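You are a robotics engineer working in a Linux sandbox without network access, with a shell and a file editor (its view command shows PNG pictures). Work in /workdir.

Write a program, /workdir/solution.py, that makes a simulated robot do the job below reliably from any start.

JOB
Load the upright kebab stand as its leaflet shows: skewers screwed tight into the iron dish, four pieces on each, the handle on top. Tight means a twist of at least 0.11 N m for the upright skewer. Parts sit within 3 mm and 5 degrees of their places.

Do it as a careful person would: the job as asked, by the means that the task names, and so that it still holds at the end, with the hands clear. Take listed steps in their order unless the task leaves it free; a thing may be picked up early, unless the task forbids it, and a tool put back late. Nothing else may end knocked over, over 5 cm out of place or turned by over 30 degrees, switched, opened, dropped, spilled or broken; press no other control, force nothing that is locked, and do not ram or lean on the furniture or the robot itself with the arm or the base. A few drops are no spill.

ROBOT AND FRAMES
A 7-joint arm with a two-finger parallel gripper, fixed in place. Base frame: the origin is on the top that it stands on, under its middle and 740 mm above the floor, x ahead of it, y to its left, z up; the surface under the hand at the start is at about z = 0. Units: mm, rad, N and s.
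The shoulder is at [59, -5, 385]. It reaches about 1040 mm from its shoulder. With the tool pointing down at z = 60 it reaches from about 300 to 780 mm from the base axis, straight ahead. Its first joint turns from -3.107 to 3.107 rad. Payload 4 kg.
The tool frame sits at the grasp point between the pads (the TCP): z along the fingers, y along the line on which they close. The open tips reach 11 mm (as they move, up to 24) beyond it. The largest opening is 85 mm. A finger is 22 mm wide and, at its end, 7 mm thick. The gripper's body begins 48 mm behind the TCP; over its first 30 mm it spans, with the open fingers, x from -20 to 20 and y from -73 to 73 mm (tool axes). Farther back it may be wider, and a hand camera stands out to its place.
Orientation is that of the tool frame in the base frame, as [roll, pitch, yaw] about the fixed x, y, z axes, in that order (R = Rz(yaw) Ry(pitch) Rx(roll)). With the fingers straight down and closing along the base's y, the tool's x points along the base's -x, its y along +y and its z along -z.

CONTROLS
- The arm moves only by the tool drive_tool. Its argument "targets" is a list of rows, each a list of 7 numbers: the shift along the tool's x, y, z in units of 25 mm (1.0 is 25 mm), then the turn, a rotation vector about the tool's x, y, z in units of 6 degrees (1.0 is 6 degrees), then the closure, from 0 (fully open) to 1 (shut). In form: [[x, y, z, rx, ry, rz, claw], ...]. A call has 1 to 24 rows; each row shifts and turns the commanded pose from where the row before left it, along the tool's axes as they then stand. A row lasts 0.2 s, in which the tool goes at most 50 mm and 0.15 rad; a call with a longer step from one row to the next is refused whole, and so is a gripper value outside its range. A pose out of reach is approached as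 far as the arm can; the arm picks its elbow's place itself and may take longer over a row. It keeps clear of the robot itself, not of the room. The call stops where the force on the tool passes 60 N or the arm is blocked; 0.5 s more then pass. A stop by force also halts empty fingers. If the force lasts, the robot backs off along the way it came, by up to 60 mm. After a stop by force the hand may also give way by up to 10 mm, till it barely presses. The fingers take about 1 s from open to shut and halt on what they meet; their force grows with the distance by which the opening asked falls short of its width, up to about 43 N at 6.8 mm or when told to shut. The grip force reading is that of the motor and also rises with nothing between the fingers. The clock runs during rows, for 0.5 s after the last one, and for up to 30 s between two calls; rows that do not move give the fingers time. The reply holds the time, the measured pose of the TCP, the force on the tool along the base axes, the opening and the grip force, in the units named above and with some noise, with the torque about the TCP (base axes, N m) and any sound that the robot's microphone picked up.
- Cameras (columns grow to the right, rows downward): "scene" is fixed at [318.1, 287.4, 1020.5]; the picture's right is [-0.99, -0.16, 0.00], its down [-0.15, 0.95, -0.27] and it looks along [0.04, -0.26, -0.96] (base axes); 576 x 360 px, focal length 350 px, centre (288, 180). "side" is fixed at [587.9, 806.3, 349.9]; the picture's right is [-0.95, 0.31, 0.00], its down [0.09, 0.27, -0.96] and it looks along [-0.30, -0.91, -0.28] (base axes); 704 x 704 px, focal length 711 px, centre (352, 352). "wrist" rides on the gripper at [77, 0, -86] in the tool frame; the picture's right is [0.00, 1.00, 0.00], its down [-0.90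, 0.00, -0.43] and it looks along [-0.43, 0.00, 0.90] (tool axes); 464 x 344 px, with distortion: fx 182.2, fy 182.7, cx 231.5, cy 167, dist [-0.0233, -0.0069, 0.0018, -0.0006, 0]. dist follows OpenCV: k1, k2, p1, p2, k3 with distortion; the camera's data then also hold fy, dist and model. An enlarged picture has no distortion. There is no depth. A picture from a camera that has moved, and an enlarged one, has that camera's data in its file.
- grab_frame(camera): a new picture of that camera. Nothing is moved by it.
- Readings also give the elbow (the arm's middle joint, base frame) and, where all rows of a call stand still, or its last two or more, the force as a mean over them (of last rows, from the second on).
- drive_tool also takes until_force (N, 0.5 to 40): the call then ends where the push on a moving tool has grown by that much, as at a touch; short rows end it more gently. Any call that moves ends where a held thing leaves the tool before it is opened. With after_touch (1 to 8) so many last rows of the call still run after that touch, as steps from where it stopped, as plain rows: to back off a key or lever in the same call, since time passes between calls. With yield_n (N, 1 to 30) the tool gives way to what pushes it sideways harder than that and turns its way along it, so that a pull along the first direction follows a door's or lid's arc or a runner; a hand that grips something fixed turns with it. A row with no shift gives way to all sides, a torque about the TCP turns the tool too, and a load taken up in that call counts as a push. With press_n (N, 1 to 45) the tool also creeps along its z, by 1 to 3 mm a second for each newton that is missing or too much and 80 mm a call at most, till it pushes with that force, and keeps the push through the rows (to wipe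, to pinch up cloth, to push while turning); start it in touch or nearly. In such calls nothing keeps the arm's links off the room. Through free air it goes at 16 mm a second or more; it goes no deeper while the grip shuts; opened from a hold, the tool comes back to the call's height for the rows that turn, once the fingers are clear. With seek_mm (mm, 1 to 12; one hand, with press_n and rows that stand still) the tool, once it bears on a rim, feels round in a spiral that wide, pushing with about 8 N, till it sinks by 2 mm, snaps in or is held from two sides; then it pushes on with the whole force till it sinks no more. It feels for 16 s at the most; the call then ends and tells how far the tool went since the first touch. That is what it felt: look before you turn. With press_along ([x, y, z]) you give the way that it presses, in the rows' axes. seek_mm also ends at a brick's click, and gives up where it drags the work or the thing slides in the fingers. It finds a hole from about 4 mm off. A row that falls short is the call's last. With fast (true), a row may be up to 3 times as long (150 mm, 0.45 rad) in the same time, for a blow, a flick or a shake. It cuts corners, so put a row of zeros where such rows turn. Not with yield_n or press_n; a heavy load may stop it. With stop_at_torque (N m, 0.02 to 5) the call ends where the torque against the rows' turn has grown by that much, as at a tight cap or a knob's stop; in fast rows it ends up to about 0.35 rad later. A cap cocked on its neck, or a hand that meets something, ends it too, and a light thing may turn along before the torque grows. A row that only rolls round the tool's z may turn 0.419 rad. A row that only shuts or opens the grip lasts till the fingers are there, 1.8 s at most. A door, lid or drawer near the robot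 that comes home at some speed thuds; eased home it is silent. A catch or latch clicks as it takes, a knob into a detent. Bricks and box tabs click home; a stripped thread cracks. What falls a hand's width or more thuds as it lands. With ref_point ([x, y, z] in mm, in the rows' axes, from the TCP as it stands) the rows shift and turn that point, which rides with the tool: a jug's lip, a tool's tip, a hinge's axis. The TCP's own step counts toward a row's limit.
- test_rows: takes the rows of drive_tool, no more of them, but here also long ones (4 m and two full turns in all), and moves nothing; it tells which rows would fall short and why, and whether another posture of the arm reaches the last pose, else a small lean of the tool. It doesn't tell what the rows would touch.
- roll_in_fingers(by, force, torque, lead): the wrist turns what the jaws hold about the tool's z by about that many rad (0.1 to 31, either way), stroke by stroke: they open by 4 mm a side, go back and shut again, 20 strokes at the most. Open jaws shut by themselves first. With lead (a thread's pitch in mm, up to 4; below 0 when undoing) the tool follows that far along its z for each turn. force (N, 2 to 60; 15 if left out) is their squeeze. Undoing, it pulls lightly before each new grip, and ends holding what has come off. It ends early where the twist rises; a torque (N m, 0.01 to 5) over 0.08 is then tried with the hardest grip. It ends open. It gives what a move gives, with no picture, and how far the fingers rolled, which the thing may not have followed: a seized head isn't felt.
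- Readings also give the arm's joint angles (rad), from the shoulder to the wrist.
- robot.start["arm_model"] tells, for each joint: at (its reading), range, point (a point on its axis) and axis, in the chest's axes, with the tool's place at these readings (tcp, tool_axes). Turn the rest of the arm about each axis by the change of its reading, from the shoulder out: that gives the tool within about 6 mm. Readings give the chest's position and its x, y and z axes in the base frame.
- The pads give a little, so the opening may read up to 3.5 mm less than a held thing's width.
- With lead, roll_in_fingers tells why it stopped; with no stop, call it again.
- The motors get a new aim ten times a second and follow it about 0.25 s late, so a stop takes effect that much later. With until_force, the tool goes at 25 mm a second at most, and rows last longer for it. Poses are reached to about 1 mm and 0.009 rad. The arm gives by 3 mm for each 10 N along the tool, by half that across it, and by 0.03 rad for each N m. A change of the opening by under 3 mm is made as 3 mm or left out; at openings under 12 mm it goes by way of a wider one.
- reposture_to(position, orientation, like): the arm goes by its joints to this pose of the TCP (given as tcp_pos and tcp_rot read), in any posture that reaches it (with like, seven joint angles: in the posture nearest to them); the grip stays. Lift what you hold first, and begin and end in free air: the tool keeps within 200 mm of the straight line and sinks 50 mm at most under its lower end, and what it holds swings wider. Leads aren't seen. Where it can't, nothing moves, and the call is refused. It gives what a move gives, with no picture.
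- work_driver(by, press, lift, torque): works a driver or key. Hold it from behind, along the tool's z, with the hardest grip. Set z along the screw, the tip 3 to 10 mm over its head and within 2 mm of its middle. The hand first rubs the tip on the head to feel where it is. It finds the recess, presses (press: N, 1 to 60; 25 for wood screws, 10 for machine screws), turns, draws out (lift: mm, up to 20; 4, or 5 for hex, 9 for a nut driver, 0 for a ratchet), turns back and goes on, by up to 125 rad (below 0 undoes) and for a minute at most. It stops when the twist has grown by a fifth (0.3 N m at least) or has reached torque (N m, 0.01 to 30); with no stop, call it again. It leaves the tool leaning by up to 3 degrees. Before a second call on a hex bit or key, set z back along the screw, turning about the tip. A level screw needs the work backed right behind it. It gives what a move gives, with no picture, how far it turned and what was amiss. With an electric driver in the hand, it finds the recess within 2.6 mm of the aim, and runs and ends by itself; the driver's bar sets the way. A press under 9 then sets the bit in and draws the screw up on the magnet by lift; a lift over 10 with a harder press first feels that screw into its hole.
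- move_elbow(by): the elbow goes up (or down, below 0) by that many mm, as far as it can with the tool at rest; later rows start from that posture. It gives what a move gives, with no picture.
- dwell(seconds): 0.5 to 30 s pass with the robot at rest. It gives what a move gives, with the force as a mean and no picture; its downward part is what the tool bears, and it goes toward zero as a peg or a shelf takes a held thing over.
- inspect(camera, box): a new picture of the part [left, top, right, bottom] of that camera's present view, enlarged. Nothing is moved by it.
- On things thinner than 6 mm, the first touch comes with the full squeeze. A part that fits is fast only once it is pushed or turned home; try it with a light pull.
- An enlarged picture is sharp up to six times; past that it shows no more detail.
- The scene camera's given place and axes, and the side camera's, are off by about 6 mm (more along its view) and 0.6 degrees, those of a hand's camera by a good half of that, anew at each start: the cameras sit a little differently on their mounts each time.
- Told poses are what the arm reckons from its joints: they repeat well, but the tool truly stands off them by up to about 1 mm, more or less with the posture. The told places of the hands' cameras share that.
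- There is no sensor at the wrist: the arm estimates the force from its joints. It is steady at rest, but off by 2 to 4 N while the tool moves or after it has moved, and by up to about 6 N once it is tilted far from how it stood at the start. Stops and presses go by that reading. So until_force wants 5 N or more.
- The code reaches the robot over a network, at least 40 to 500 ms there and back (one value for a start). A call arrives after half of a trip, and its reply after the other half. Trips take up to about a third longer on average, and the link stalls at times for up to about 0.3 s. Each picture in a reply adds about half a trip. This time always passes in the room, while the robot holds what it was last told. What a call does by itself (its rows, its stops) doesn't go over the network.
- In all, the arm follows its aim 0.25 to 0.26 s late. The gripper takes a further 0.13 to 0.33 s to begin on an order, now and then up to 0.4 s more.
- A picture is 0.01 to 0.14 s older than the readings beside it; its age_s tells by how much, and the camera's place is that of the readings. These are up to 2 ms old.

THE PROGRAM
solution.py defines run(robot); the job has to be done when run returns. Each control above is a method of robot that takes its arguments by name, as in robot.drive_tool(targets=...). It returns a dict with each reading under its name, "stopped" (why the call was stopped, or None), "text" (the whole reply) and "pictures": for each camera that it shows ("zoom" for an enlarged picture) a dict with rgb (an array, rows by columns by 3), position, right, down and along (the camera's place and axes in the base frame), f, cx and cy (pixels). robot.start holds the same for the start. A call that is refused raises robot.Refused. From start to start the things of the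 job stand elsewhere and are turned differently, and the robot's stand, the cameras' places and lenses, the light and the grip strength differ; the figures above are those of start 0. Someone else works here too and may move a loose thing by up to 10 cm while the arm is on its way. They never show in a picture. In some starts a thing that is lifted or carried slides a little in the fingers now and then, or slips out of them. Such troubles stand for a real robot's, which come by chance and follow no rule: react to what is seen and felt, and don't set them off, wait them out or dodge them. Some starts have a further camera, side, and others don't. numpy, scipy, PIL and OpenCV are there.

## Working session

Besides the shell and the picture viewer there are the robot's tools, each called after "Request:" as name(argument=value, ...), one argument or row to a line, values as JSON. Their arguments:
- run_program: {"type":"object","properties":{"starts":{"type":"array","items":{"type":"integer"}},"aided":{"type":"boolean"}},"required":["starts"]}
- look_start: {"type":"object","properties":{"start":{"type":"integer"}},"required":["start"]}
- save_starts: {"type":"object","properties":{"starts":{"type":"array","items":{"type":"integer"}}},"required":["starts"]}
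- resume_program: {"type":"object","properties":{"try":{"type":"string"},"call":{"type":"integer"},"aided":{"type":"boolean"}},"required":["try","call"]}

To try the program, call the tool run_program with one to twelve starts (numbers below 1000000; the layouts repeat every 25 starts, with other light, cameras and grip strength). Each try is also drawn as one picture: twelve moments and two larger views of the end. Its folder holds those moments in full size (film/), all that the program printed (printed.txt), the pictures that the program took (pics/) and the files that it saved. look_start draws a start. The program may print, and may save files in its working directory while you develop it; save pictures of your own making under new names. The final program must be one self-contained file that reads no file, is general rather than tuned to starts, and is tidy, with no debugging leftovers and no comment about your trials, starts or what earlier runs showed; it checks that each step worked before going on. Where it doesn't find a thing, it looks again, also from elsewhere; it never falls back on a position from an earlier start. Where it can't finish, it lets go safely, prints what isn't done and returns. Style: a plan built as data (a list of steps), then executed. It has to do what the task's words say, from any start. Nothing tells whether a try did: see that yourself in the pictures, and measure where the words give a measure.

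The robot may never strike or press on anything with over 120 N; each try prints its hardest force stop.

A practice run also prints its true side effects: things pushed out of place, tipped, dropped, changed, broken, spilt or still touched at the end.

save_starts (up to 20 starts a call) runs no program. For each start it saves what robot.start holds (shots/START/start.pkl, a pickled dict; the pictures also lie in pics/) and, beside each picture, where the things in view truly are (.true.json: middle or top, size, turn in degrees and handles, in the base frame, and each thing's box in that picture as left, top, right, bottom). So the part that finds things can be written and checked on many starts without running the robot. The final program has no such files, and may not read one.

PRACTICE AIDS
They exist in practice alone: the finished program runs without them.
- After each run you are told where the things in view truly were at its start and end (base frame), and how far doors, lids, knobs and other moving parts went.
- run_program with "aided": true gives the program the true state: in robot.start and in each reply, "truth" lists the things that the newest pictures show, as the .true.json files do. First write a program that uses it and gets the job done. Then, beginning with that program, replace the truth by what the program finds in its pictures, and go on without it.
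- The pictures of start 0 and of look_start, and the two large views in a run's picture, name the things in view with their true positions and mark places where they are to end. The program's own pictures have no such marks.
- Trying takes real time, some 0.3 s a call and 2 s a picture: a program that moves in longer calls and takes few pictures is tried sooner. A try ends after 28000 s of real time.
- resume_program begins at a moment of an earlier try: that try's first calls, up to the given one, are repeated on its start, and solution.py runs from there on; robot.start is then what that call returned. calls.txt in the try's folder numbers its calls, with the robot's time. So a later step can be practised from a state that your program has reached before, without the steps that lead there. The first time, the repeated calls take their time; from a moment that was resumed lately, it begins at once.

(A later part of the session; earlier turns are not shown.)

```bash
cd /workdir && cat src/s3_view.py src/s4_fit.py src/s5_map.py
```

```text
# --------------------------------------------------------------------------
# Pictures
# --------------------------------------------------------------------------


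def sample(image, pixels):
    """The image at these pixel places (..., 2); NaN outside it."""
    flat = np.asarray(pixels, np.float32).reshape(-1, 2)
    padded = np.resize(flat, (len(flat) // 1024 + 1, 1024, 2))
    values = cv2.remap(image, padded, None, cv2.INTER_LINEAR, borderValue=(np.nan,) * 4)
    return values.reshape(-1, *image.shape[2:])[:len(flat)].reshape(pixels.shape[:-1] + image.shape[2:])


def blur(image, sigma):
    return cv2.GaussianBlur(image, (0, 0), sigma)


def slopes(image):
    """The change per pixel along the columns and the rows."""
    return np.stack([cv2.Sobel(image, cv2.CV_32F, 1, 0, scale=0.125),
                     cv2.Sobel(image, cv2.CV_32F, 0, 1, scale=0.125)], -1)


def softened(vectors, half):
    """The vectors with their lengths eased toward one; a length of `half` gives 0.7."""
    return np.nan_to_num(vectors / np.sqrt((vectors ** 2).sum(-1, keepdims=True) + half ** 2))


def doubled(vectors):
    """The vectors with their angles doubled, so that opposite ones agree."""
    x, y = vectors[..., 0], vectors[..., 1]
    return np.stack([x * x - y * y, 2 * x * y], -1)


def tones(rgb):
    """Brightness, red against green, and yellow against blue, all as logarithms."""
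    r, g, b = np.moveaxis(np.log(rgb + np.float32(12)), -1, 0)
    return np.stack([0.3 * r + 0.55 * g + 0.15 * b, r - g, (r + g) / 2 - b], -1)


class View:
    """A picture without distortion, and where it was taken from."""

    def __init__(self, picture, mount=Pose(), told=None):
        self.rgb = picture["rgb"]
        self.smooth = blur(self.rgb.astype(np.float32), 0.7)
        self.tones = tones(self.smooth)
        self.blinds = []
        self.told = told or Pose(picture["position"], Rotation.from_matrix(
            np.column_stack([picture["right"], picture["down"], picture["along"]])).as_matrix())
        self.focal = picture["f"]
        self.centre = np.array([picture["cx"], picture["cy"]]) - 0.5
        self.seat(mount)

    def seat(self, mount):
        self.mount, self.pose = mount, self.told @ mount

    def project(self, points):
        q = self.pose.local(points)
        return q[..., :2] / np.maximum(q[..., 2:], 1.0) * self.focal + self.centre

    def at(self, points):
        return sample(self.tones, self.project(points))

    def rays(self, pixels):
        flat = (np.asarray(pixels, float) - self.centre) / self.focal
        return unit(np.concatenate([flat, np.ones_like(flat[..., :1])], -1) @ self.pose.R.T)

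    def onto(self, pixels, z):
        rays = self.rays(pixels)
        return self.pose.p + rays * (z - self.pose.p[2]) / rays[..., 2:]

    def scale(self, point):
        """Pixels per millimetre at this point."""
        return self.focal / self.pose.local(point)[2]


class Chart:
    """A view redrawn from straight above, true to scale at one height."""

    def __init__(self, view, centre, reach, cell):
        self.view, self.cell = view, cell
        steps = np.arange(-int(reach / cell), int(reach / cell) + 1) * cell
        self.points = np.stack([*np.meshgrid(steps, steps), np.zeros((len(steps),) * 2)], -1) + centre
        source = blur(view.tones, max(0.3, 0.4 * cell * view.focal / norm(view.pose.p - centre)))
        self.tones = sample(source, view.project(self.points))

    def edges(self, weights, half):
        """Where this mix of the tones rises, and which way."""
        return softened(slopes(blur(self.tones @ np.float32(weights), 0.9)) / self.cell, half)

    def distances(self, point):
        return np.linalg.norm(self.points[..., :2] - point[:2], axis=-1)

    def match(self, field, outline, turns, least, signed=True):
        """Scores and poses at which the outline (points and normals) lies on the field's edges, the best first."""
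        points, normals = outline
        half = int(np.linalg.norm(points, axis=1).max() / self.cell) + 2
        field = np.pad(field if signed else doubled(field), ((half, half), (half, half), (0, 0))).astype(np.float32)
        found = []
        for turn in turns:
            R = spin(turn)[:2, :2]
            cells = np.round(points @ R.T / self.cell).astype(int) + half
            pattern = np.zeros((2 * half + 1, 2 * half + 1, 2), np.float32)
            np.add.at(pattern, (cells[:, 1], cells[:, 0]), normals @ R.T if signed else doubled(normals @ R.T))
            scores = cv2.matchTemplate(field, pattern, cv2.TM_CCORR) / len(points)
            found += [(score, Pose(at_height(point, 0), spin(turn))) for score, point in self.peaks(scores, least, 5)]
        return sorted(found, key=lambda match: -match[0])

    def peaks(self, scores, least, size):
        top = (scores == cv2.dilate(scores, np.ones((size, size)))) & (scores > least)
        return sorted(zip(scores[top].tolist(), self.points[top]), key=lambda peak: -peak[0])


def flat(points, z):
    return np.column_stack([points, np.full(len(points), z)])


def circle(radius, count=48, centre=(0, 0)):
    """Points round a circle, and their outward normals."""
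    angles = np.arange(count) * 2 * np.pi / count
    normals = np.column_stack([np.cos(angles), np.sin(angles)])
    return normals * radius + centre, normals


def polygon(corners, spacing, closed=True):
    """Points along the sides between counter-clockwise corners, and their outward normals."""
    corners = np.array(corners, float)
    points, normals = [], []
    for a, b in zip(corners if closed else corners[:-1], np.roll(corners, -1, 0)):
        count = max(1, round(norm(b - a) / spacing))
        points.append(a + (np.arange(count)[:, None] + 0.5) / count * (b - a))
        normals.append(np.tile(unit([b[1] - a[1], a[0] - b[0]]), (count, 1)))
    return np.vstack(points), np.vstack(normals)


def rectangle(size, spacing):
    return polygon(np.array([[-1, -1], [1, -1], [1, 1], [-1, 1]]) * size[:2] / 2, spacing)


class Cameras:
    """Takes the pictures. `mount` is how the hand camera truly sits against its told place."""

    def __init__(self, robot, arm):
        self.robot, self.arm = robot, arm
        self.lens = robot.start["pictures"]["wrist"]
        self.on_hand = arm.pose.inverse() @ View(self.lens).told
        self.mount = Pose()

    def scene(self):
        return View(self.robot.grab_frame(camera="scene")["pictures"]["scene"])

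    def wide(self):
        height, width = self.lens["rgb"].shape[:2]
        return self.enlarged([0, 0, width, height])

    def close(self, points, margin):
        """A picture from the hand that shows these points with a margin in millimetres."""
        q = (self.arm.pose @ self.on_hand @ self.mount).local(np.atleast_2d(points))
        pixels = q[:, :2] / q[:, 2:] * self.lens["f"] + [self.lens["cx"], self.lens["cy"]]
        spread = margin * self.lens["f"] * np.linalg.norm(q, axis=1, keepdims=True) / q[:, 2:] ** 2
        low, high = (pixels - spread).min(0), (pixels + spread).max(0)
        full = np.array(self.lens["rgb"].shape[1::-1])
        size = full * np.clip(((high - low) / full).max(), 1 / 6, 1)
        corner = np.clip((low + high - size) / 2, 0, full - size)
        return self.enlarged(np.round([*corner, *(corner + size)]).astype(int).tolist())

    def enlarged(self, box):
        picture = self.robot.inspect(camera="wrist", box=box)["pictures"]["zoom"]
        view = View(picture, self.mount, self.arm.pose @ self.on_hand)
        view.raw, view.hand, view.w = picture, self.arm.pose, self.arm.opening  # dev
        view.blinds = finger_solids(self.arm.pose, self.arm.opening)
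        return view


# --------------------------------------------------------------------------
# Fitting models of the metal parts to the edges in pictures
# --------------------------------------------------------------------------


class Turned:
    """A round body: its profile, the circles that show as edges, and the heights between which its flanks show."""

    def __init__(self, profile, rims=(), flanks=(), bore=0.0, at=(0, 0, 0)):
        self.radii, self.heights = np.array(profile, float).T
        self.rims, self.flanks, self.bore, self.at = rims, flanks, bore, np.array(at, float)

    def moved(self, to):
        return Turned(np.column_stack([self.radii, self.heights]), self.rims, self.flanks, self.bore, self.at + to)

    def radius(self, z):
        return np.interp(z, self.heights, self.radii, left=0, right=0)

    def holds(self, points):
        q = points - self.at
        radial = np.hypot(q[..., 0], q[..., 1])
        return ((radial < self.radius(q[..., 2]) - 0.2) & (radial > self.bore + 0.2 * bool(self.bore))
                & (q[..., 2] < self.heights[-1] - 0.2))

    def edges(self, eye, spacing):
        """Points on the edges seen from the eye, and the edges' directions there."""
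        for radius, z in self.rims:
            points, normals = circle(radius, int(np.clip(2 * np.pi * radius / spacing, 14, 100)))
            yield flat(points, z) + self.at, flat(normals @ [[0, 1], [-1, 0]], 0)
        to_eye = eye - self.at
        for low, high in self.flanks:
            z = np.linspace(low, high, int(np.clip((high - low) / spacing, 3, 30)) + 2)[1:-1]
            slope = (self.radius(z[-1]) - self.radius(z[0])) / (z[-1] - z[0])
            cosine = (self.radius(z[0]) + slope * (to_eye[2] - z[0])) / max(norm(to_eye[:2]), 1e-6)
            for side in (-1, 1) if abs(cosine) < 0.9 else ():
                out = heading(bearing(to_eye) + side * np.arccos(cosine))
                yield self.at + np.outer(self.radius(z), out) + np.outer(z, UP), np.tile(UP + slope * out, (len(z), 1))


class Ridge:
    """A straight edge."""

    def __init__(self, start, end):
        self.start, self.end = np.array(start, float), np.array(end, float)

    def holds(self, points):
        return np.zeros(points.shape[:-1], bool)

    def edges(self, eye, spacing):
        points = np.linspace(self.start, self.end, int(np.clip(norm(self.end - self.start) / spacing, 3, 16)))
        yield points, np.tile(unit(self.end - self.start), (len(points), 1))


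def outline(model, pose, view, spacing=4.0):
    """The model's edge points that the view shows, in the model's frame, and the edges' normals in the picture."""
    eye = pose.local(view.pose.p)
    step = spacing / max(view.scale(pose.p), 0.1)
    points, tangents = (np.vstack(part) for part in zip(*(edge for body in model for edge in body.edges(eye, step))))
    pixels = view.project(pose(points))
    shown = ((pixels > 3) & (pixels < np.array(view.rgb.shape[1::-1]) - 4)).all(1)
    points, tangents, pixels = points[shown], tangents[shown], pixels[shown]
    sight = points[:, None] + unit(eye - points)[:, None] * np.geomspace(0.6, min(norm(eye), 260), 80)[:, None]
    hidden = np.zeros(len(points), bool)
    for body in model:
        hidden |= body.holds(sight).any(1)
    for solid in view.blinds:
        hidden |= (solid.distance(pose(sight[:, 25:])) < 0).any(1)
    along = unit(view.project(pose(points + 0.1 * tangents)) - pixels)
    return points[~hidden], along[~hidden] @ [[0, 1], [-1, 0]]


def edge_offsets(view, pixels, normals, reach):
    """For each point, how far along its normal the likeliest edge lies, and from 0 to 1 how clear that edge is."""
    steps = np.arange(-reach - 2, reach + 2.01, 0.5)
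    across = pixels[:, None] + normals[:, None] * steps[:, None]
    along = (normals @ [[0, 1], [-1, 0]])[:, None]
    profile = np.nan_to_num(np.mean([sample(view.smooth, across + k * along) for k in (-1.5, 0, 1.5)], 0))
    rise = np.linalg.norm(profile[:, 2:] - profile[:, :-2], axis=-1)
    rise /= np.sqrt(np.median(profile.mean(-1), 1, keepdims=True) + 30)
    middle, before, after = rise[:, 1:-1], rise[:, :-2], rise[:, 2:]
    clear = middle ** 2 / (middle ** 2 + 0.5 ** 2)
    merit = clear * middle ** 0.3 * (middle >= before) * (middle > after) * np.exp(-(steps[2:-2] / reach) ** 2)
    best = np.arange(len(pixels)), merit.argmax(1)
    bend = np.minimum(before[best] - 2 * middle[best] + after[best], -1e-6)
    shift = np.clip(0.25 * (before[best] - after[best]) / bend, -0.25, 0.25)
    return steps[2:-2][best[1]] + shift, clear[best] * (merit[best] > 0)


def spread(shift, rise, tilt, turn):
    """How far a pose may be off, in millimetres and degrees, along and about the base's axes."""
    return np.array([shift, shift, rise, tilt * DEG, tilt * DEG, turn * DEG])


def fit(model, start, views, leeway, reach=8.0, mount_leeway=None):
    """The pose near the start that lays the model on the views' edges, and the share of its outline that they bear out.

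    With mount_leeway the views' common mount is fitted too.
    """
    leeway = leeway if mount_leeway is None else np.concatenate([leeway, mount_leeway])
    change, mount = np.zeros(len(leeway)), views[0].mount

    def place(numbers):
        if mount_leeway is not None:
            for view in views:
                view.seat(mount.nudged(numbers[6:]))
        return start.nudged(numbers)

    def positions(numbers):
        pose = place(numbers)
        return np.concatenate([(view.project(pose(points)) * normals).sum(1)
                               for view, (points, normals) in zip(views, outlines)])

    for width in [*np.geomspace(reach, 2.5, 5), 2.0, 2.0]:
        pose = place(change)
        outlines = [outline(model, pose, view) for view in views]
        if sum(len(points) for points, _ in outlines) < 20:
            return start, 0.0
        offsets, clear = np.hstack([edge_offsets(view, view.project(pose(points)), normals, width)
                                    for view, (points, normals) in zip(views, outlines) if len(points)])
        now = positions(change)
        slope = np.column_stack([(positions(change + 1e-3 * step) - now) / 1e-3 for step in np.diag(leeway)])
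        misses = offsets
        for _ in range(4):
            weights = 0.3 * clear / (1 + (misses / (0.25 * width)) ** 2)
            step = np.linalg.solve(slope.T * weights @ slope + np.eye(len(leeway)),
                                   slope.T * weights @ offsets - change / leeway)
            misses = offsets - slope @ step
        change = change + step * leeway
    return place(change), float(np.mean(clear * (np.abs(misses) < 1.0)))


def level_grid(reach, step):
    steps = np.arange(-int(reach / step), int(reach / step) + 1) * step
    return flat(np.stack(np.meshgrid(steps, steps), -1).reshape(-1, 2), 0)


def search(model, starts, view, reach, step):
    """The best of the starts, each shifted over a level grid, by how well the model lies on the view's edges."""
    grain = max(1.0, 0.6 * step * view.scale(starts[0].p))
    gradients = [slopes(blur(channel, grain)) * grain for channel in np.moveaxis(view.smooth, -1, 0)]
    field = sum(doubled(g) for g in gradients) / (sum((g ** 2).sum(-1, keepdims=True) for g in gradients) + 60)
    shifts = level_grid(reach, step)
    best = (-1.0, starts[0])
    for start in starts:
        points, normals = outline(model, start, view, 7.0)
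        if len(points) >= 10:
            seen = np.nan_to_num(sample(field, view.project(start(points) + shifts[:, None])))
            scores = (seen * doubled(normals)).sum((1, 2)) / (len(points) + 20)
            best = max(best, (scores.max(), start.shifted(shifts[scores.argmax()])), key=lambda found: found[0])
    return best[1]


def reconcile(views, places):
    """Seats the views so that they agree on a place on the counter that each shows a little off; gives that place."""
    marks = flat(circle(80, 4)[0], 15)
    seen = [view.project(place + marks) for view, place in zip(views, places)]
    mount, leeway = views[0].mount, spread(4, 4, 0.5, 0.5)

    def misses(numbers):
        for view in views:
            view.seat(mount.nudged(numbers[2:] * leeway))
        return np.concatenate([numbers[2:], *((view.project(at_height(numbers, 0) + marks) - pixels).ravel() / 2
                                              for view, pixels in zip(views, seen))])

    best = optimize.least_squares(misses, [*places[-1][:2], *np.zeros(6)], loss="soft_l1").x
    misses(best)
    return at_height(best, 0)


# --------------------------------------------------------------------------
# The rough map: what a wide picture tells
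# --------------------------------------------------------------------------

SLATE_SIZE = np.array([264.0, 211.0, 12.0])
RACK_SIZE = np.array([210.0, 68.0, 14.0])
RACK_PITCH = 70.0
LEAFLET_WIDTH, LEAFLET_HEIGHT, LEAFLET_LEAN = 420.0, 305.0, 30.5 * DEG
LID_RADIUS = 126.0
WORK_REACH = 950.0
WHITE = np.log(255 + 12)

# Least and greatest tones of each colour, against those of the counter.
COLOURS = {
    "orange": ((-3, 0.40, 0.30), (3, 3, 3)),
    "onion": ((-3, 0.11, -3), (3, 3, 0.10)),
    "green": ((-3, -3, 0.24), (3, -0.04, 3)),
    "paneer": ((0.10, -0.03, 0.07), (3, 0.14, 0.36)),
    "cream": ((-3, -0.03, 0.065), (3, 0.14, 0.40)),
    "knob": ((-3, 0.14, 0.15), (0.0, 0.45, 0.62)),
    "plain": ((-3, -0.09, -0.12), (0.25, 0.09, 0.12)),
}


def likeness(relative_tones, colour):
    """From 0 to 1, how well each pixel has the colour."""
    low, high = COLOURS[colour]
    inside = np.minimum(relative_tones - np.float32(low), np.float32(high) - relative_tones)
    return np.nan_to_num(np.clip(inside / np.float32([0.16, 0.06, 0.08]) + 0.5, 0, 1).min(-1))


def counter_tones(view, dish):
    """The tones of the counter, as seen round the dish."""
    ring = np.vstack([circle(radius, 60, dish.p[:2])[0] for radius in (97, 105, 115)])
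    return np.nanmedian(view.at(flat(ring, 0)), 0)


def ring_mean(image, cell, inner, outer):
    steps = np.arange(-int(outer / cell), int(outer / cell) + 1) * cell
    radii = np.hypot(*np.meshgrid(steps, steps))
    kernel = ((radii >= inner) & (radii <= outer)).astype(np.float32)
    return cv2.filter2D(image, -1, kernel / kernel.sum(), borderType=cv2.BORDER_CONSTANT)


def spot_dish(view):
    chart = Chart(view, at_height(SHOULDER, 15), WORK_REACH, 3.0)
    for _, pose in chart.match(chart.edges([1, 0, 0], 0.02), circle(86, 90), [0.0], 0.7):
        inside, outside = (view.at(pose(flat(circle(radius)[0], 10)))[:, 0] for radius in (70, 102))
        if np.mean(inside < outside - 0.2) > 0.6:
            return pose
    return None


def spot_slate(view, dish):
    chart = Chart(view, at_height(dish.p, SLATE_SIZE[2] / 2), 550, 5.0)
    found = chart.match(chart.edges([1, 0, 0], 0.012), rectangle(SLATE_SIZE, 6), np.arange(0, 180, 1.5) * DEG, 0.6)
    return next((pose for _, pose in found if norm((pose.p - SHOULDER)[:2]) > 200), None)


def spot_rack(view, dish):
    chart = Chart(view, at_height(dish.p, RACK_SIZE[2] / 2), 500, 4.0)
    found = chart.match(chart.edges([0, 0, -1], 0.015), rectangle(RACK_SIZE, 6), np.arange(0, 180, 2) * DEG, 0.65)
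    return found[0][1] if found else None


def spot_lid(view, slate, dish):
    """The glass lid that lies beyond the slate."""
    chart = Chart(view, at_height(slate.p + unit(slate.p - dish.p) * 300, 8), 180, 2.0)
    found = chart.match(chart.edges([1, 0, 0], 0.02), circle(LID_RADIUS, 120), [0.0], 0.45, signed=False)
    return next((pose for _, pose in found if norm(pose.p - slate.p) > 230), None)


def leaflet_face(leaflet):
    """The frame of the leaning sheet: x along its lower edge, y up the sheet."""
    return leaflet @ Pose(R=rot([np.pi / 2 - LEAFLET_LEAN, 0, 0]))


def spot_leaflet(view, dish):
    """The middle of the leaflet's lower edge, with y pointing to its back."""
    chart = Chart(view, at_height(dish.p, 0), 700, 5.0)
    half = LEAFLET_WIDTH / 2
    edge = polygon([[-half, 25], [-half, 0], [half, 0], [half, 25]], 5, closed=False)
    border, outward = polygon([[-half, 110], [-half, 0], [half, 0], [half, 110]], 8, closed=False)
    sheet = np.stack(np.meshgrid(np.arange(-180, 180, 6.0), np.arange(10, 120, 6.0)), -1).reshape(-1, 2)
    base, paper = counter_tones(view, dish), np.array([1.0, 0.0, 1.5])
    best = (0.75, None)
    for _, pose in chart.match(chart.edges(-paper, 0.008), edge, np.arange(0, 360, 1.5) * DEG, 0.5):
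        face = leaflet_face(pose)
        inside, outside = (view.at(face(flat(border + step * outward, 0))) - base for step in (-13, 12))
        usual = np.median(np.nan_to_num(inside), 0)
        printed = np.mean(view.at(face(flat(sheet, 0)))[:, 0] < base[0] + usual[0] - 0.4)
        score = np.mean(np.clip(np.nan_to_num((inside - outside) @ paper) / 0.15, -1, 1))
        if -450 < pose.local(dish.p)[1] < -80 and usual[1] < 0.12 and 0.08 < printed < 0.4 and score > best[0]:
            best = (score, pose)
    return best[1]


def spot_blobs(view, base, colour, centre, reach, radius=16.0):
    """Scores and places of the patches of this colour that stand alone on a plain ground, the best first."""
    chart = Chart(view, centre, reach, 2.0)
    relative = chart.tones - base

    def around(image, inner, outer):
        return ring_mean(np.nan_to_num(image), chart.cell, inner * radius, outer * radius)

    def patches(like):
        return blur(around(like, 0.35, 1) - around(like, 1.5, 1.9), 1.5)

    score = patches(likeness(relative, colour))
    if colour == "paneer":
        # Glare bleaches paneer. It then shows as a white patch, or on a white counter by its hole alone.
        light = chart.tones[..., 0]
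        white = np.clip((light - WHITE) / 0.06 + 2.0, 0, 1)
        hole = np.clip((around(light, 0.4, 0.7) - around(light, 0, 0.15)) / 0.6, 0, 1) * around(white, 0.4, 0.8) ** 2
        hole = blur(cv2.dilate(hole, np.ones((3, 3))), 1.5)
        score = np.max([score, patches(white) * (0.5 + 0.7 * hole), 0.42 * hole], 0)
        score *= np.clip(1 - 4 * around(likeness(relative, "onion") * (1 - white), 0, 1.3), 0, 1)
    return chart.peaks(score * around(likeness(relative, "plain"), 1.6, 2.1), 0.1, int(radius))
```

```bash
cd /workdir && cat src/s6_piece.py src/s7_parts.py
```

```text
# --------------------------------------------------------------------------
# Measuring a piece of food from its silhouettes and its hole
# --------------------------------------------------------------------------


class Kind:
    """A rounded block with a hole along z.

    Its lumps make it look larger than it is to the touch; the powers of its
    corners and edges run from 1 (sharp) to 2 (round).
    """

    def __init__(self, name, size, looks, powers):
        self.name, (self.width, self.height) = name, size
        self.looks, self.powers = looks, powers
        self.square = powers[0] < 2

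    def extent(self, directions):
        """How far the block reaches from its middle along these directions."""
        n, (width, height), (p, q) = np.abs(directions), self.looks, self.powers
        level = width / 2 * (n[..., 0] ** p + n[..., 1] ** p) ** (1 / p)
        return (level ** q + (height / 2 * n[..., 2]) ** q) ** (1 / q)


KINDS = {kind.name: kind for kind in (
    Kind("orange", (32.0, 28.0), (33.5, 29.5), (1.47, 1.27)),
    Kind("onion", (36.0, 18.0), (36.6, 18.6), (2.0, 1.27)),
    Kind("green", (31.0, 27.0), (32.2, 28.2), (1.36, 1.30)),
    Kind("paneer", (30.0, 20.0), (31.6, 21.6), (1.24, 1.34)),
)}


class Sighting:
    """One close view of a piece: the planes that touch its silhouette, and where it shows a dark hole."""

    def __init__(self, view, kind, near, base):
        self.view, self.normals = view, np.zeros((0, 3))
        scale = view.scale(near)
        pixels = np.moveaxis(np.indices(view.rgb.shape[1::-1]), 0, -1).swapaxes(0, 1)
        radii = np.linalg.norm(np.cross(view.rays(pixels), near - view.pose.p), axis=-1)
        relative = blur(view.tones, 0.25 * scale) - base
        like = likeness(relative, kind.name)
        if kind.name == "paneer":
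            light = relative[..., 0] + base[0]
            bright = light > min(np.percentile(light[(radii > 28) & (radii < 36)], 70) + 0.2, WHITE - 0.025)
            yellow = relative[..., 2] > 0.5 * np.percentile(relative[radii < 12][:, 2], 60)
            like = np.maximum(likeness(relative, "cream") * yellow, bright & (radii < 20))
        disc = cv2.getStructuringElement(cv2.MORPH_ELLIPSE, (int(1.2 * scale) * 2 + 1,) * 2)
        mask = ndimage.binary_fill_holes((like > 0.5) & (radii < 30)).astype(np.uint8)
        labels = cv2.connectedComponents(cv2.morphologyEx(mask, cv2.MORPH_OPEN, disc))[1]
        inner = labels[(radii < 15) & (labels > 0)]
        self.area = 0.0
        if len(inner) == 0:
            return
        hull = cv2.convexHull(cv2.findNonZero((labels == np.bincount(inner).argmax()).astype(np.uint8)))
        self.area = cv2.contourArea(hull) / scale ** 2
        outward = circle(1, 36)[1]
        touch = hull[(hull[:, 0] @ outward.T).argmax(0), 0] + 0.5 * outward
        self.normals = unit(np.cross(view.rays(touch - outward @ [[0, 1], [-1, 0]] * 20), view.rays(touch)))
        self.normals *= np.sign((self.normals * (view.rays(touch + outward) - view.rays(touch))).sum(1))[:, None]
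        self.hull = hull  # dev
        moments = cv2.moments(hull)
        self.middle = np.array([moments["m10"], moments["m01"]]) / moments["m00"]
        inside = cv2.fillConvexPoly(np.zeros(mask.shape, np.float32), hull, 1.0)
        light = np.log(view.smooth.max(-1) + 12)
        cover = ring_mean(inside, 1 / scale, 5.5, 8)
        dip = ring_mean(light * inside, 1 / scale, 5.5, 8) / np.maximum(cover, 0.01) - ring_mean(light, 1 / scale, 0, 3.2)
        self.dip = (dip * (cover > 0.8) * inside).astype(np.float32)


@functools.lru_cache(maxsize=None)
def orientations(square):
    """Rotations that cover the ways in which a piece can lie."""
    found = []
    for tilt in np.arange(0, 91, 7.5) * DEG:
        count = max(1, round(48 * np.sin(tilt)))
        for way, turn in itertools.product(np.arange(count) * 2 * np.pi / count, range(0, 90 if square else 1, 6)):
            found.append(rot(heading(way) * tilt) @ spin(turn * DEG))
    return np.array(found)


def likeliest(kind, sightings, axes):
    """Of these orientations, the pose that suits the sightings best, its misfit, and how clearly its hole shows."""
    normals = np.vstack([s.normals for s in sightings])
    wanted = np.concatenate([s.normals @ s.view.pose.p for s in sightings]) - kind.extent(normals @ axes)
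    weights = np.ones_like(wanted)
    for _ in range(4):
        weighted = weights[:, None] * normals.T
        centres = np.linalg.solve(weighted @ normals, weighted @ wanted[..., None])[..., 0]
        misses = wanted - centres @ normals.T
        weights = 1 / (1 + misses ** 2)
    misfit = np.log1p(misses ** 2).mean(1)
    shown, evidence = np.zeros(len(axes)), np.zeros(len(axes))
    for s in sightings:
        facing = (axes[:, :, 2] * unit(s.view.pose.p - centres)).sum(1)
        mouths = centres + axes[:, :, 2] * np.sign(facing)[:, None] * (kind.looks[1] / 2 - 0.5)
        dips = np.maximum(np.nan_to_num(sample(s.dip, s.view.project(mouths))), 0) / max(s.dip.max(), 0.8)
        trust = np.clip((np.abs(facing) - 0.4) / 0.3, 0, 1)
        evidence += dips * np.clip(np.abs(facing) / 0.4, 0, 1) - 0.25 * trust
        shown = np.maximum(shown, dips * trust)
    best = np.argmin(misfit - evidence / len(sightings))
    return Pose(centres[best], axes[best]), misfit[best], shown[best]


def piece_pose(kind, sightings):
    rough = likeliest(kind, sightings, orientations(kind.square))[0]
    turns = np.array(list(itertools.product(np.arange(-7.5, 8, 1.5) * DEG, repeat=3)))
    return likeliest(kind, sightings, rough.R @ Rotation.from_rotvec(turns).as_matrix())


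def hole_shift(before, after, mouth):
    """How far a held piece's top has moved between two views, along the tool's axes, and how alike it looks.

    Each view comes with the tool's pose; `mouth` is the pose of the hole's mouth in the tool's frame.
    """
    steps = np.arange(-20, 20.1, 0.25)
    grid = mouth.p + np.stack(np.meshgrid(steps, steps), -1) @ [unit(np.cross([0, 1, 0], mouth.axis)), [0, 1, 0]]
    charts = []
    for view, tool in (before, after):
        light = np.nan_to_num(sample(np.log(view.smooth.max(-1) + 12), view.project(tool(grid))))
        charts.append(blur(light, 1.5) - blur(light, 12))
    scores = cv2.matchTemplate(charts[1], charts[0][44:-44, 44:-44], cv2.TM_CCOEFF_NORMED)
    row, column = np.unravel_index(scores.argmax(), scores.shape)
    return grid[row + 36, column + 36] - mouth.p, float(scores.max())


# --------------------------------------------------------------------------
# The parts, and what is known of where they are
# --------------------------------------------------------------------------

POSTS = [heading(k * 120 * DEG) * 47.0 for k in range(3)]
DISH_RADIUS, DISH_FLOOR, BOSS_TOP, STUD_TOP = 85.8, 7.2, 18.0, 27.4
NUT_WIDTH, NUT_HEIGHT, ROD_WIDTH, ROD_TOP, SKEWER_LENGTH = 27.5, 16.0, 7.0, 113.4, 132.0
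KNOB_WIDTH, HANDLE_HEIGHT, EYE_HEIGHT = 26.0, 32.0, 7.8
PITCH = 1.0

DISH_RIM = Turned([(80, 0), (DISH_RADIUS, 17)], [(DISH_RADIUS, 17), (82, 17), (76, DISH_FLOOR)], bore=80.5)
BOSS = Turned([(10.9, DISH_FLOOR), (10.9, 17.9)], [(10.9, 17.9)], [(DISH_FLOOR, 17.9)])
STUD = Turned([(2.1, 17.9), (2.1, STUD_TOP)], [(1.95, STUD_TOP)], [(17.9, STUD_TOP)])
SKEWER = [
    Turned([(13.7, 0), (13.7, 15.8)], [(13.05, 15.8)]),
    Turned([(3.5, 15.8), (3.5, ROD_TOP), (2, ROD_TOP + 0.01), (2, 130.2), (0, SKEWER_LENGTH)],
           [(3.24, ROD_TOP), (2, 130.2)], [(15.8, ROD_TOP), (ROD_TOP + 0.1, 130.2)]),
]
FALLEN_SKEWER = SKEWER + [Turned([(13.7, 0), (13.7, 15.8)], [(13.4, 0)], [(0.5, 15.3)])]
LYING = Pose([-SKEWER_LENGTH / 2, 0, 15.3], rot([0, 96 * DEG, 0]))
HANDLE = [
    Turned([(11, 0), (11, 9), (13, 12), (13, 27), (10, HANDLE_HEIGHT)]),
    *(Turned([(8.03, 0), (8.03, EYE_HEIGHT)], [(8.03, EYE_HEIGHT), (2.34, EYE_HEIGHT)], bore=2.1, at=at)
      for at in POSTS),
    *(Ridge(*Pose(R=spin(bearing(at)))([[16, y, 6.5], [37, y, 6.5]])) for at in POSTS for y in (-3.43, 3.43)),
]
SLATE_EDGES = [Ridge([*a, 10.7], [*b, 10.7]) for x, y in itertools.product((-133, 133), (-106.4, 106.4))
               for a, b in (([0, y], [0.94 * x, y]), ([x, 0], [x, 0.92 * y]))]


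class Part:
    """A skewer, a piece or the handle, which is fitted along its z axis.

    `doubt` is how far its pose may be off, `sag` how far it can slide down in the fingers.
    """

    def __init__(self, name, pose, doubt=0.0):
        self.name, self.pose, self.doubt = name, pose, doubt
        self.kind = KINDS.get(name)
        self.half = np.array([self.kind.width, self.kind.width, self.kind.height]) / 2 if self.kind else None
        self.round = not (self.kind and self.kind.square)
        self.sag = {"skewer": 45.0, "handle": 20.0}.get(name, 5.0)
        self.snags = 0

    @property
    def underside(self):
        return self.half[2] if self.kind else 0.0

    def flipped(self):
        return Part(self.name, self.pose @ Pose(R=rot([np.pi, 0, 0])))

    def as_it_lies(self):
        """This piece taken as a plain block that stands on whichever side is lowest."""
        level = unit(np.cross(UP, self.pose.axis))
        side = self.pose.R[:, :2] @ ([1, 0] if abs(self.pose.R[2, 0]) > abs(self.pose.R[2, 1]) else [0, 1])
        up = np.cross(self.pose.axis, level) if self.round else side * np.sign(side[2])
        block_ = Part(self.name, Pose(self.pose.p, np.column_stack([self.pose.axis, np.cross(up, self.pose.axis), up])))
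        block_.half, block_.round = self.half[::-1], False
        return block_

    @property
    def middle(self):
        return self.pose([0, 0, {"skewer": SKEWER_LENGTH / 2, "handle": HANDLE_HEIGHT / 2}.get(self.name, 0)])

    def solids(self, frame=Pose()):
        pose, grow = frame @ self.pose, self.doubt
        if self.name == "skewer":
            return [post(pose, NUT_WIDTH / 2, 0, NUT_HEIGHT, grow), post(pose, ROD_WIDTH / 2, 0, SKEWER_LENGTH, grow)]
        if self.name == "handle":
            return [post(pose, KNOB_WIDTH / 2, 0, HANDLE_HEIGHT, grow), post(pose, 55, 0, EYE_HEIGHT, grow)]
        if self.round or self.doubt > 2:
            return [post(pose, self.half[1], -self.half[2], self.half[2], grow)]
        return [block(pose, 2 - self.half, self.half - 2, grow + 2)]

    def balls(self, pose):
        """The part at this pose, as balls."""
        if self.name == "skewer":
            balls = np.vstack([balls_in_box([-14, -14, 0], [14, 14, NUT_HEIGHT]), balls_along(UP * 20, UP * 128, 4)])
        elif self.name == "handle":
            balls = np.vstack([balls_along(UP * 8, at + UP * 8, 8) for at in POSTS])
        else:
            balls = balls_in_box(-self.half, self.half)
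        return np.column_stack([pose(balls[:, :3]), balls[:, 3]])


class World:
    """The map of the counter. Fitted parts have their poses in the dish's frame."""

    def __init__(self):
        self.dish = self.leaflet = self.rack = self.slate = self.lid = None
        self.loose, self.lost = [], {}
        self.stacks = [[] for _ in POSTS]
        self.handle = None

    def fitted(self):
        return [part for stack in self.stacks for part in stack] + ([self.handle] if self.handle else [])

    def solids(self, but=None):
        """The obstacles. Until the leaflet is found, nothing below its height counts as clear."""
        solids = ROBOT_SOLIDS + [block(Pose(), [-2000, -2000, -100], [2000, 2000, 0 if self.leaflet else 280])]
        if not self.leaflet:
            return solids
        half = LEAFLET_WIDTH / 2
        solids += [
            block(leaflet_face(self.leaflet), [-half, 0, -150], [half, LEAFLET_HEIGHT, 0], 12),
            block(self.leaflet, [-2000, 185, 0], [2000, 400, 2000], 15),
            post(self.dish, DISH_RADIUS, 0, DISH_FLOOR),
            Solid("ring", self.dish.raised(8.5), [DISH_RADIUS - 4, 4, 8.5]),
            block(self.rack, -RACK_SIZE * [0.5, 0.5, 0], RACK_SIZE * [0.5, 0.5, 1]),
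            block(self.slate, (SLATE_SIZE + 5) * [-0.5, -0.5, 0], (SLATE_SIZE + [5, 5, 0]) * [0.5, 0.5, 1]),
        ]
        for at, stack in zip(POSTS, self.stacks):
            solids.append(post(self.dish @ Pose(at), 11, 0, BOSS_TOP if stack else STUD_TOP))
        if self.lid:
            solids += [post(self.lid, radius, 0, top) for radius, top in ((LID_RADIUS, 15), (95, 32), (25, 65))]
        solids += [solid for part in self.fitted() if part is not but for solid in part.solids(self.dish)]
        return solids + [solid for part in self.loose if part is not but for solid in part.solids()]

    def floor(self, point):
        """The height of what a thing at this point stands on."""
        for pose, size in ((self.slate, SLATE_SIZE), (self.rack, RACK_SIZE)):
            if (np.abs(pose.local(point)[:2]) < size[:2] / 2).all():
                return size[2]
        return DISH_FLOOR if norm((point - self.dish.p)[:2]) < DISH_RADIUS else 0.0

    def mislay(self, part, near):
        """Notes where to look first for a part that has got away."""
        self.lost[part.name] = at_height(near, self.floor(near))

    def stand_model(self):
        """The dish with all that is fitted to its studs."""
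        model = [DISH_RIM]
        for at, stack in zip(POSTS, self.stacks):
            if not stack:
                model += [BOSS.moved(at), STUD.moved(at)]
            for part in stack:
                if part.kind:
                    radius = part.kind.width * 0.6
                    model.append(Turned([(radius, -part.underside), (radius, part.underside)], at=part.pose.p))
                else:
                    model += [body.moved(part.pose.p) for body in SKEWER]
        return model

    def seat(self, name, post_number):
        """Where the next piece on this skewer belongs, in the dish's frame: on the stack, a face to the middle."""
        height = BOSS_TOP + NUT_HEIGHT + sum(part.kind.height for part in self.stacks[post_number][1:])
        at = POSTS[post_number]
        return Pose(at + UP * (height + KINDS[name].height / 2), spin(bearing(at)))

    def free_spots(self, near):
        """Places on the slate with room for the fingers round them, the nearest first."""
        grid = np.array(list(itertools.product(range(-100, 101, 25), range(-75, 76, 25))), float)
        spots = self.slate(flat(grid, SLATE_SIZE[2]))
        room = np.array([min([norm((part.pose.p - spot)[:2]) for part in self.loose] + [85.0]) for spot in spots])
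        awkward = np.maximum(np.abs(np.linalg.norm((spots - SHOULDER)[:, :2], axis=1) - 470) - 110, 0)
        return spots[np.argsort(0.1 * np.linalg.norm(spots - near, axis=1) + 0.3 * awkward - room)]
```

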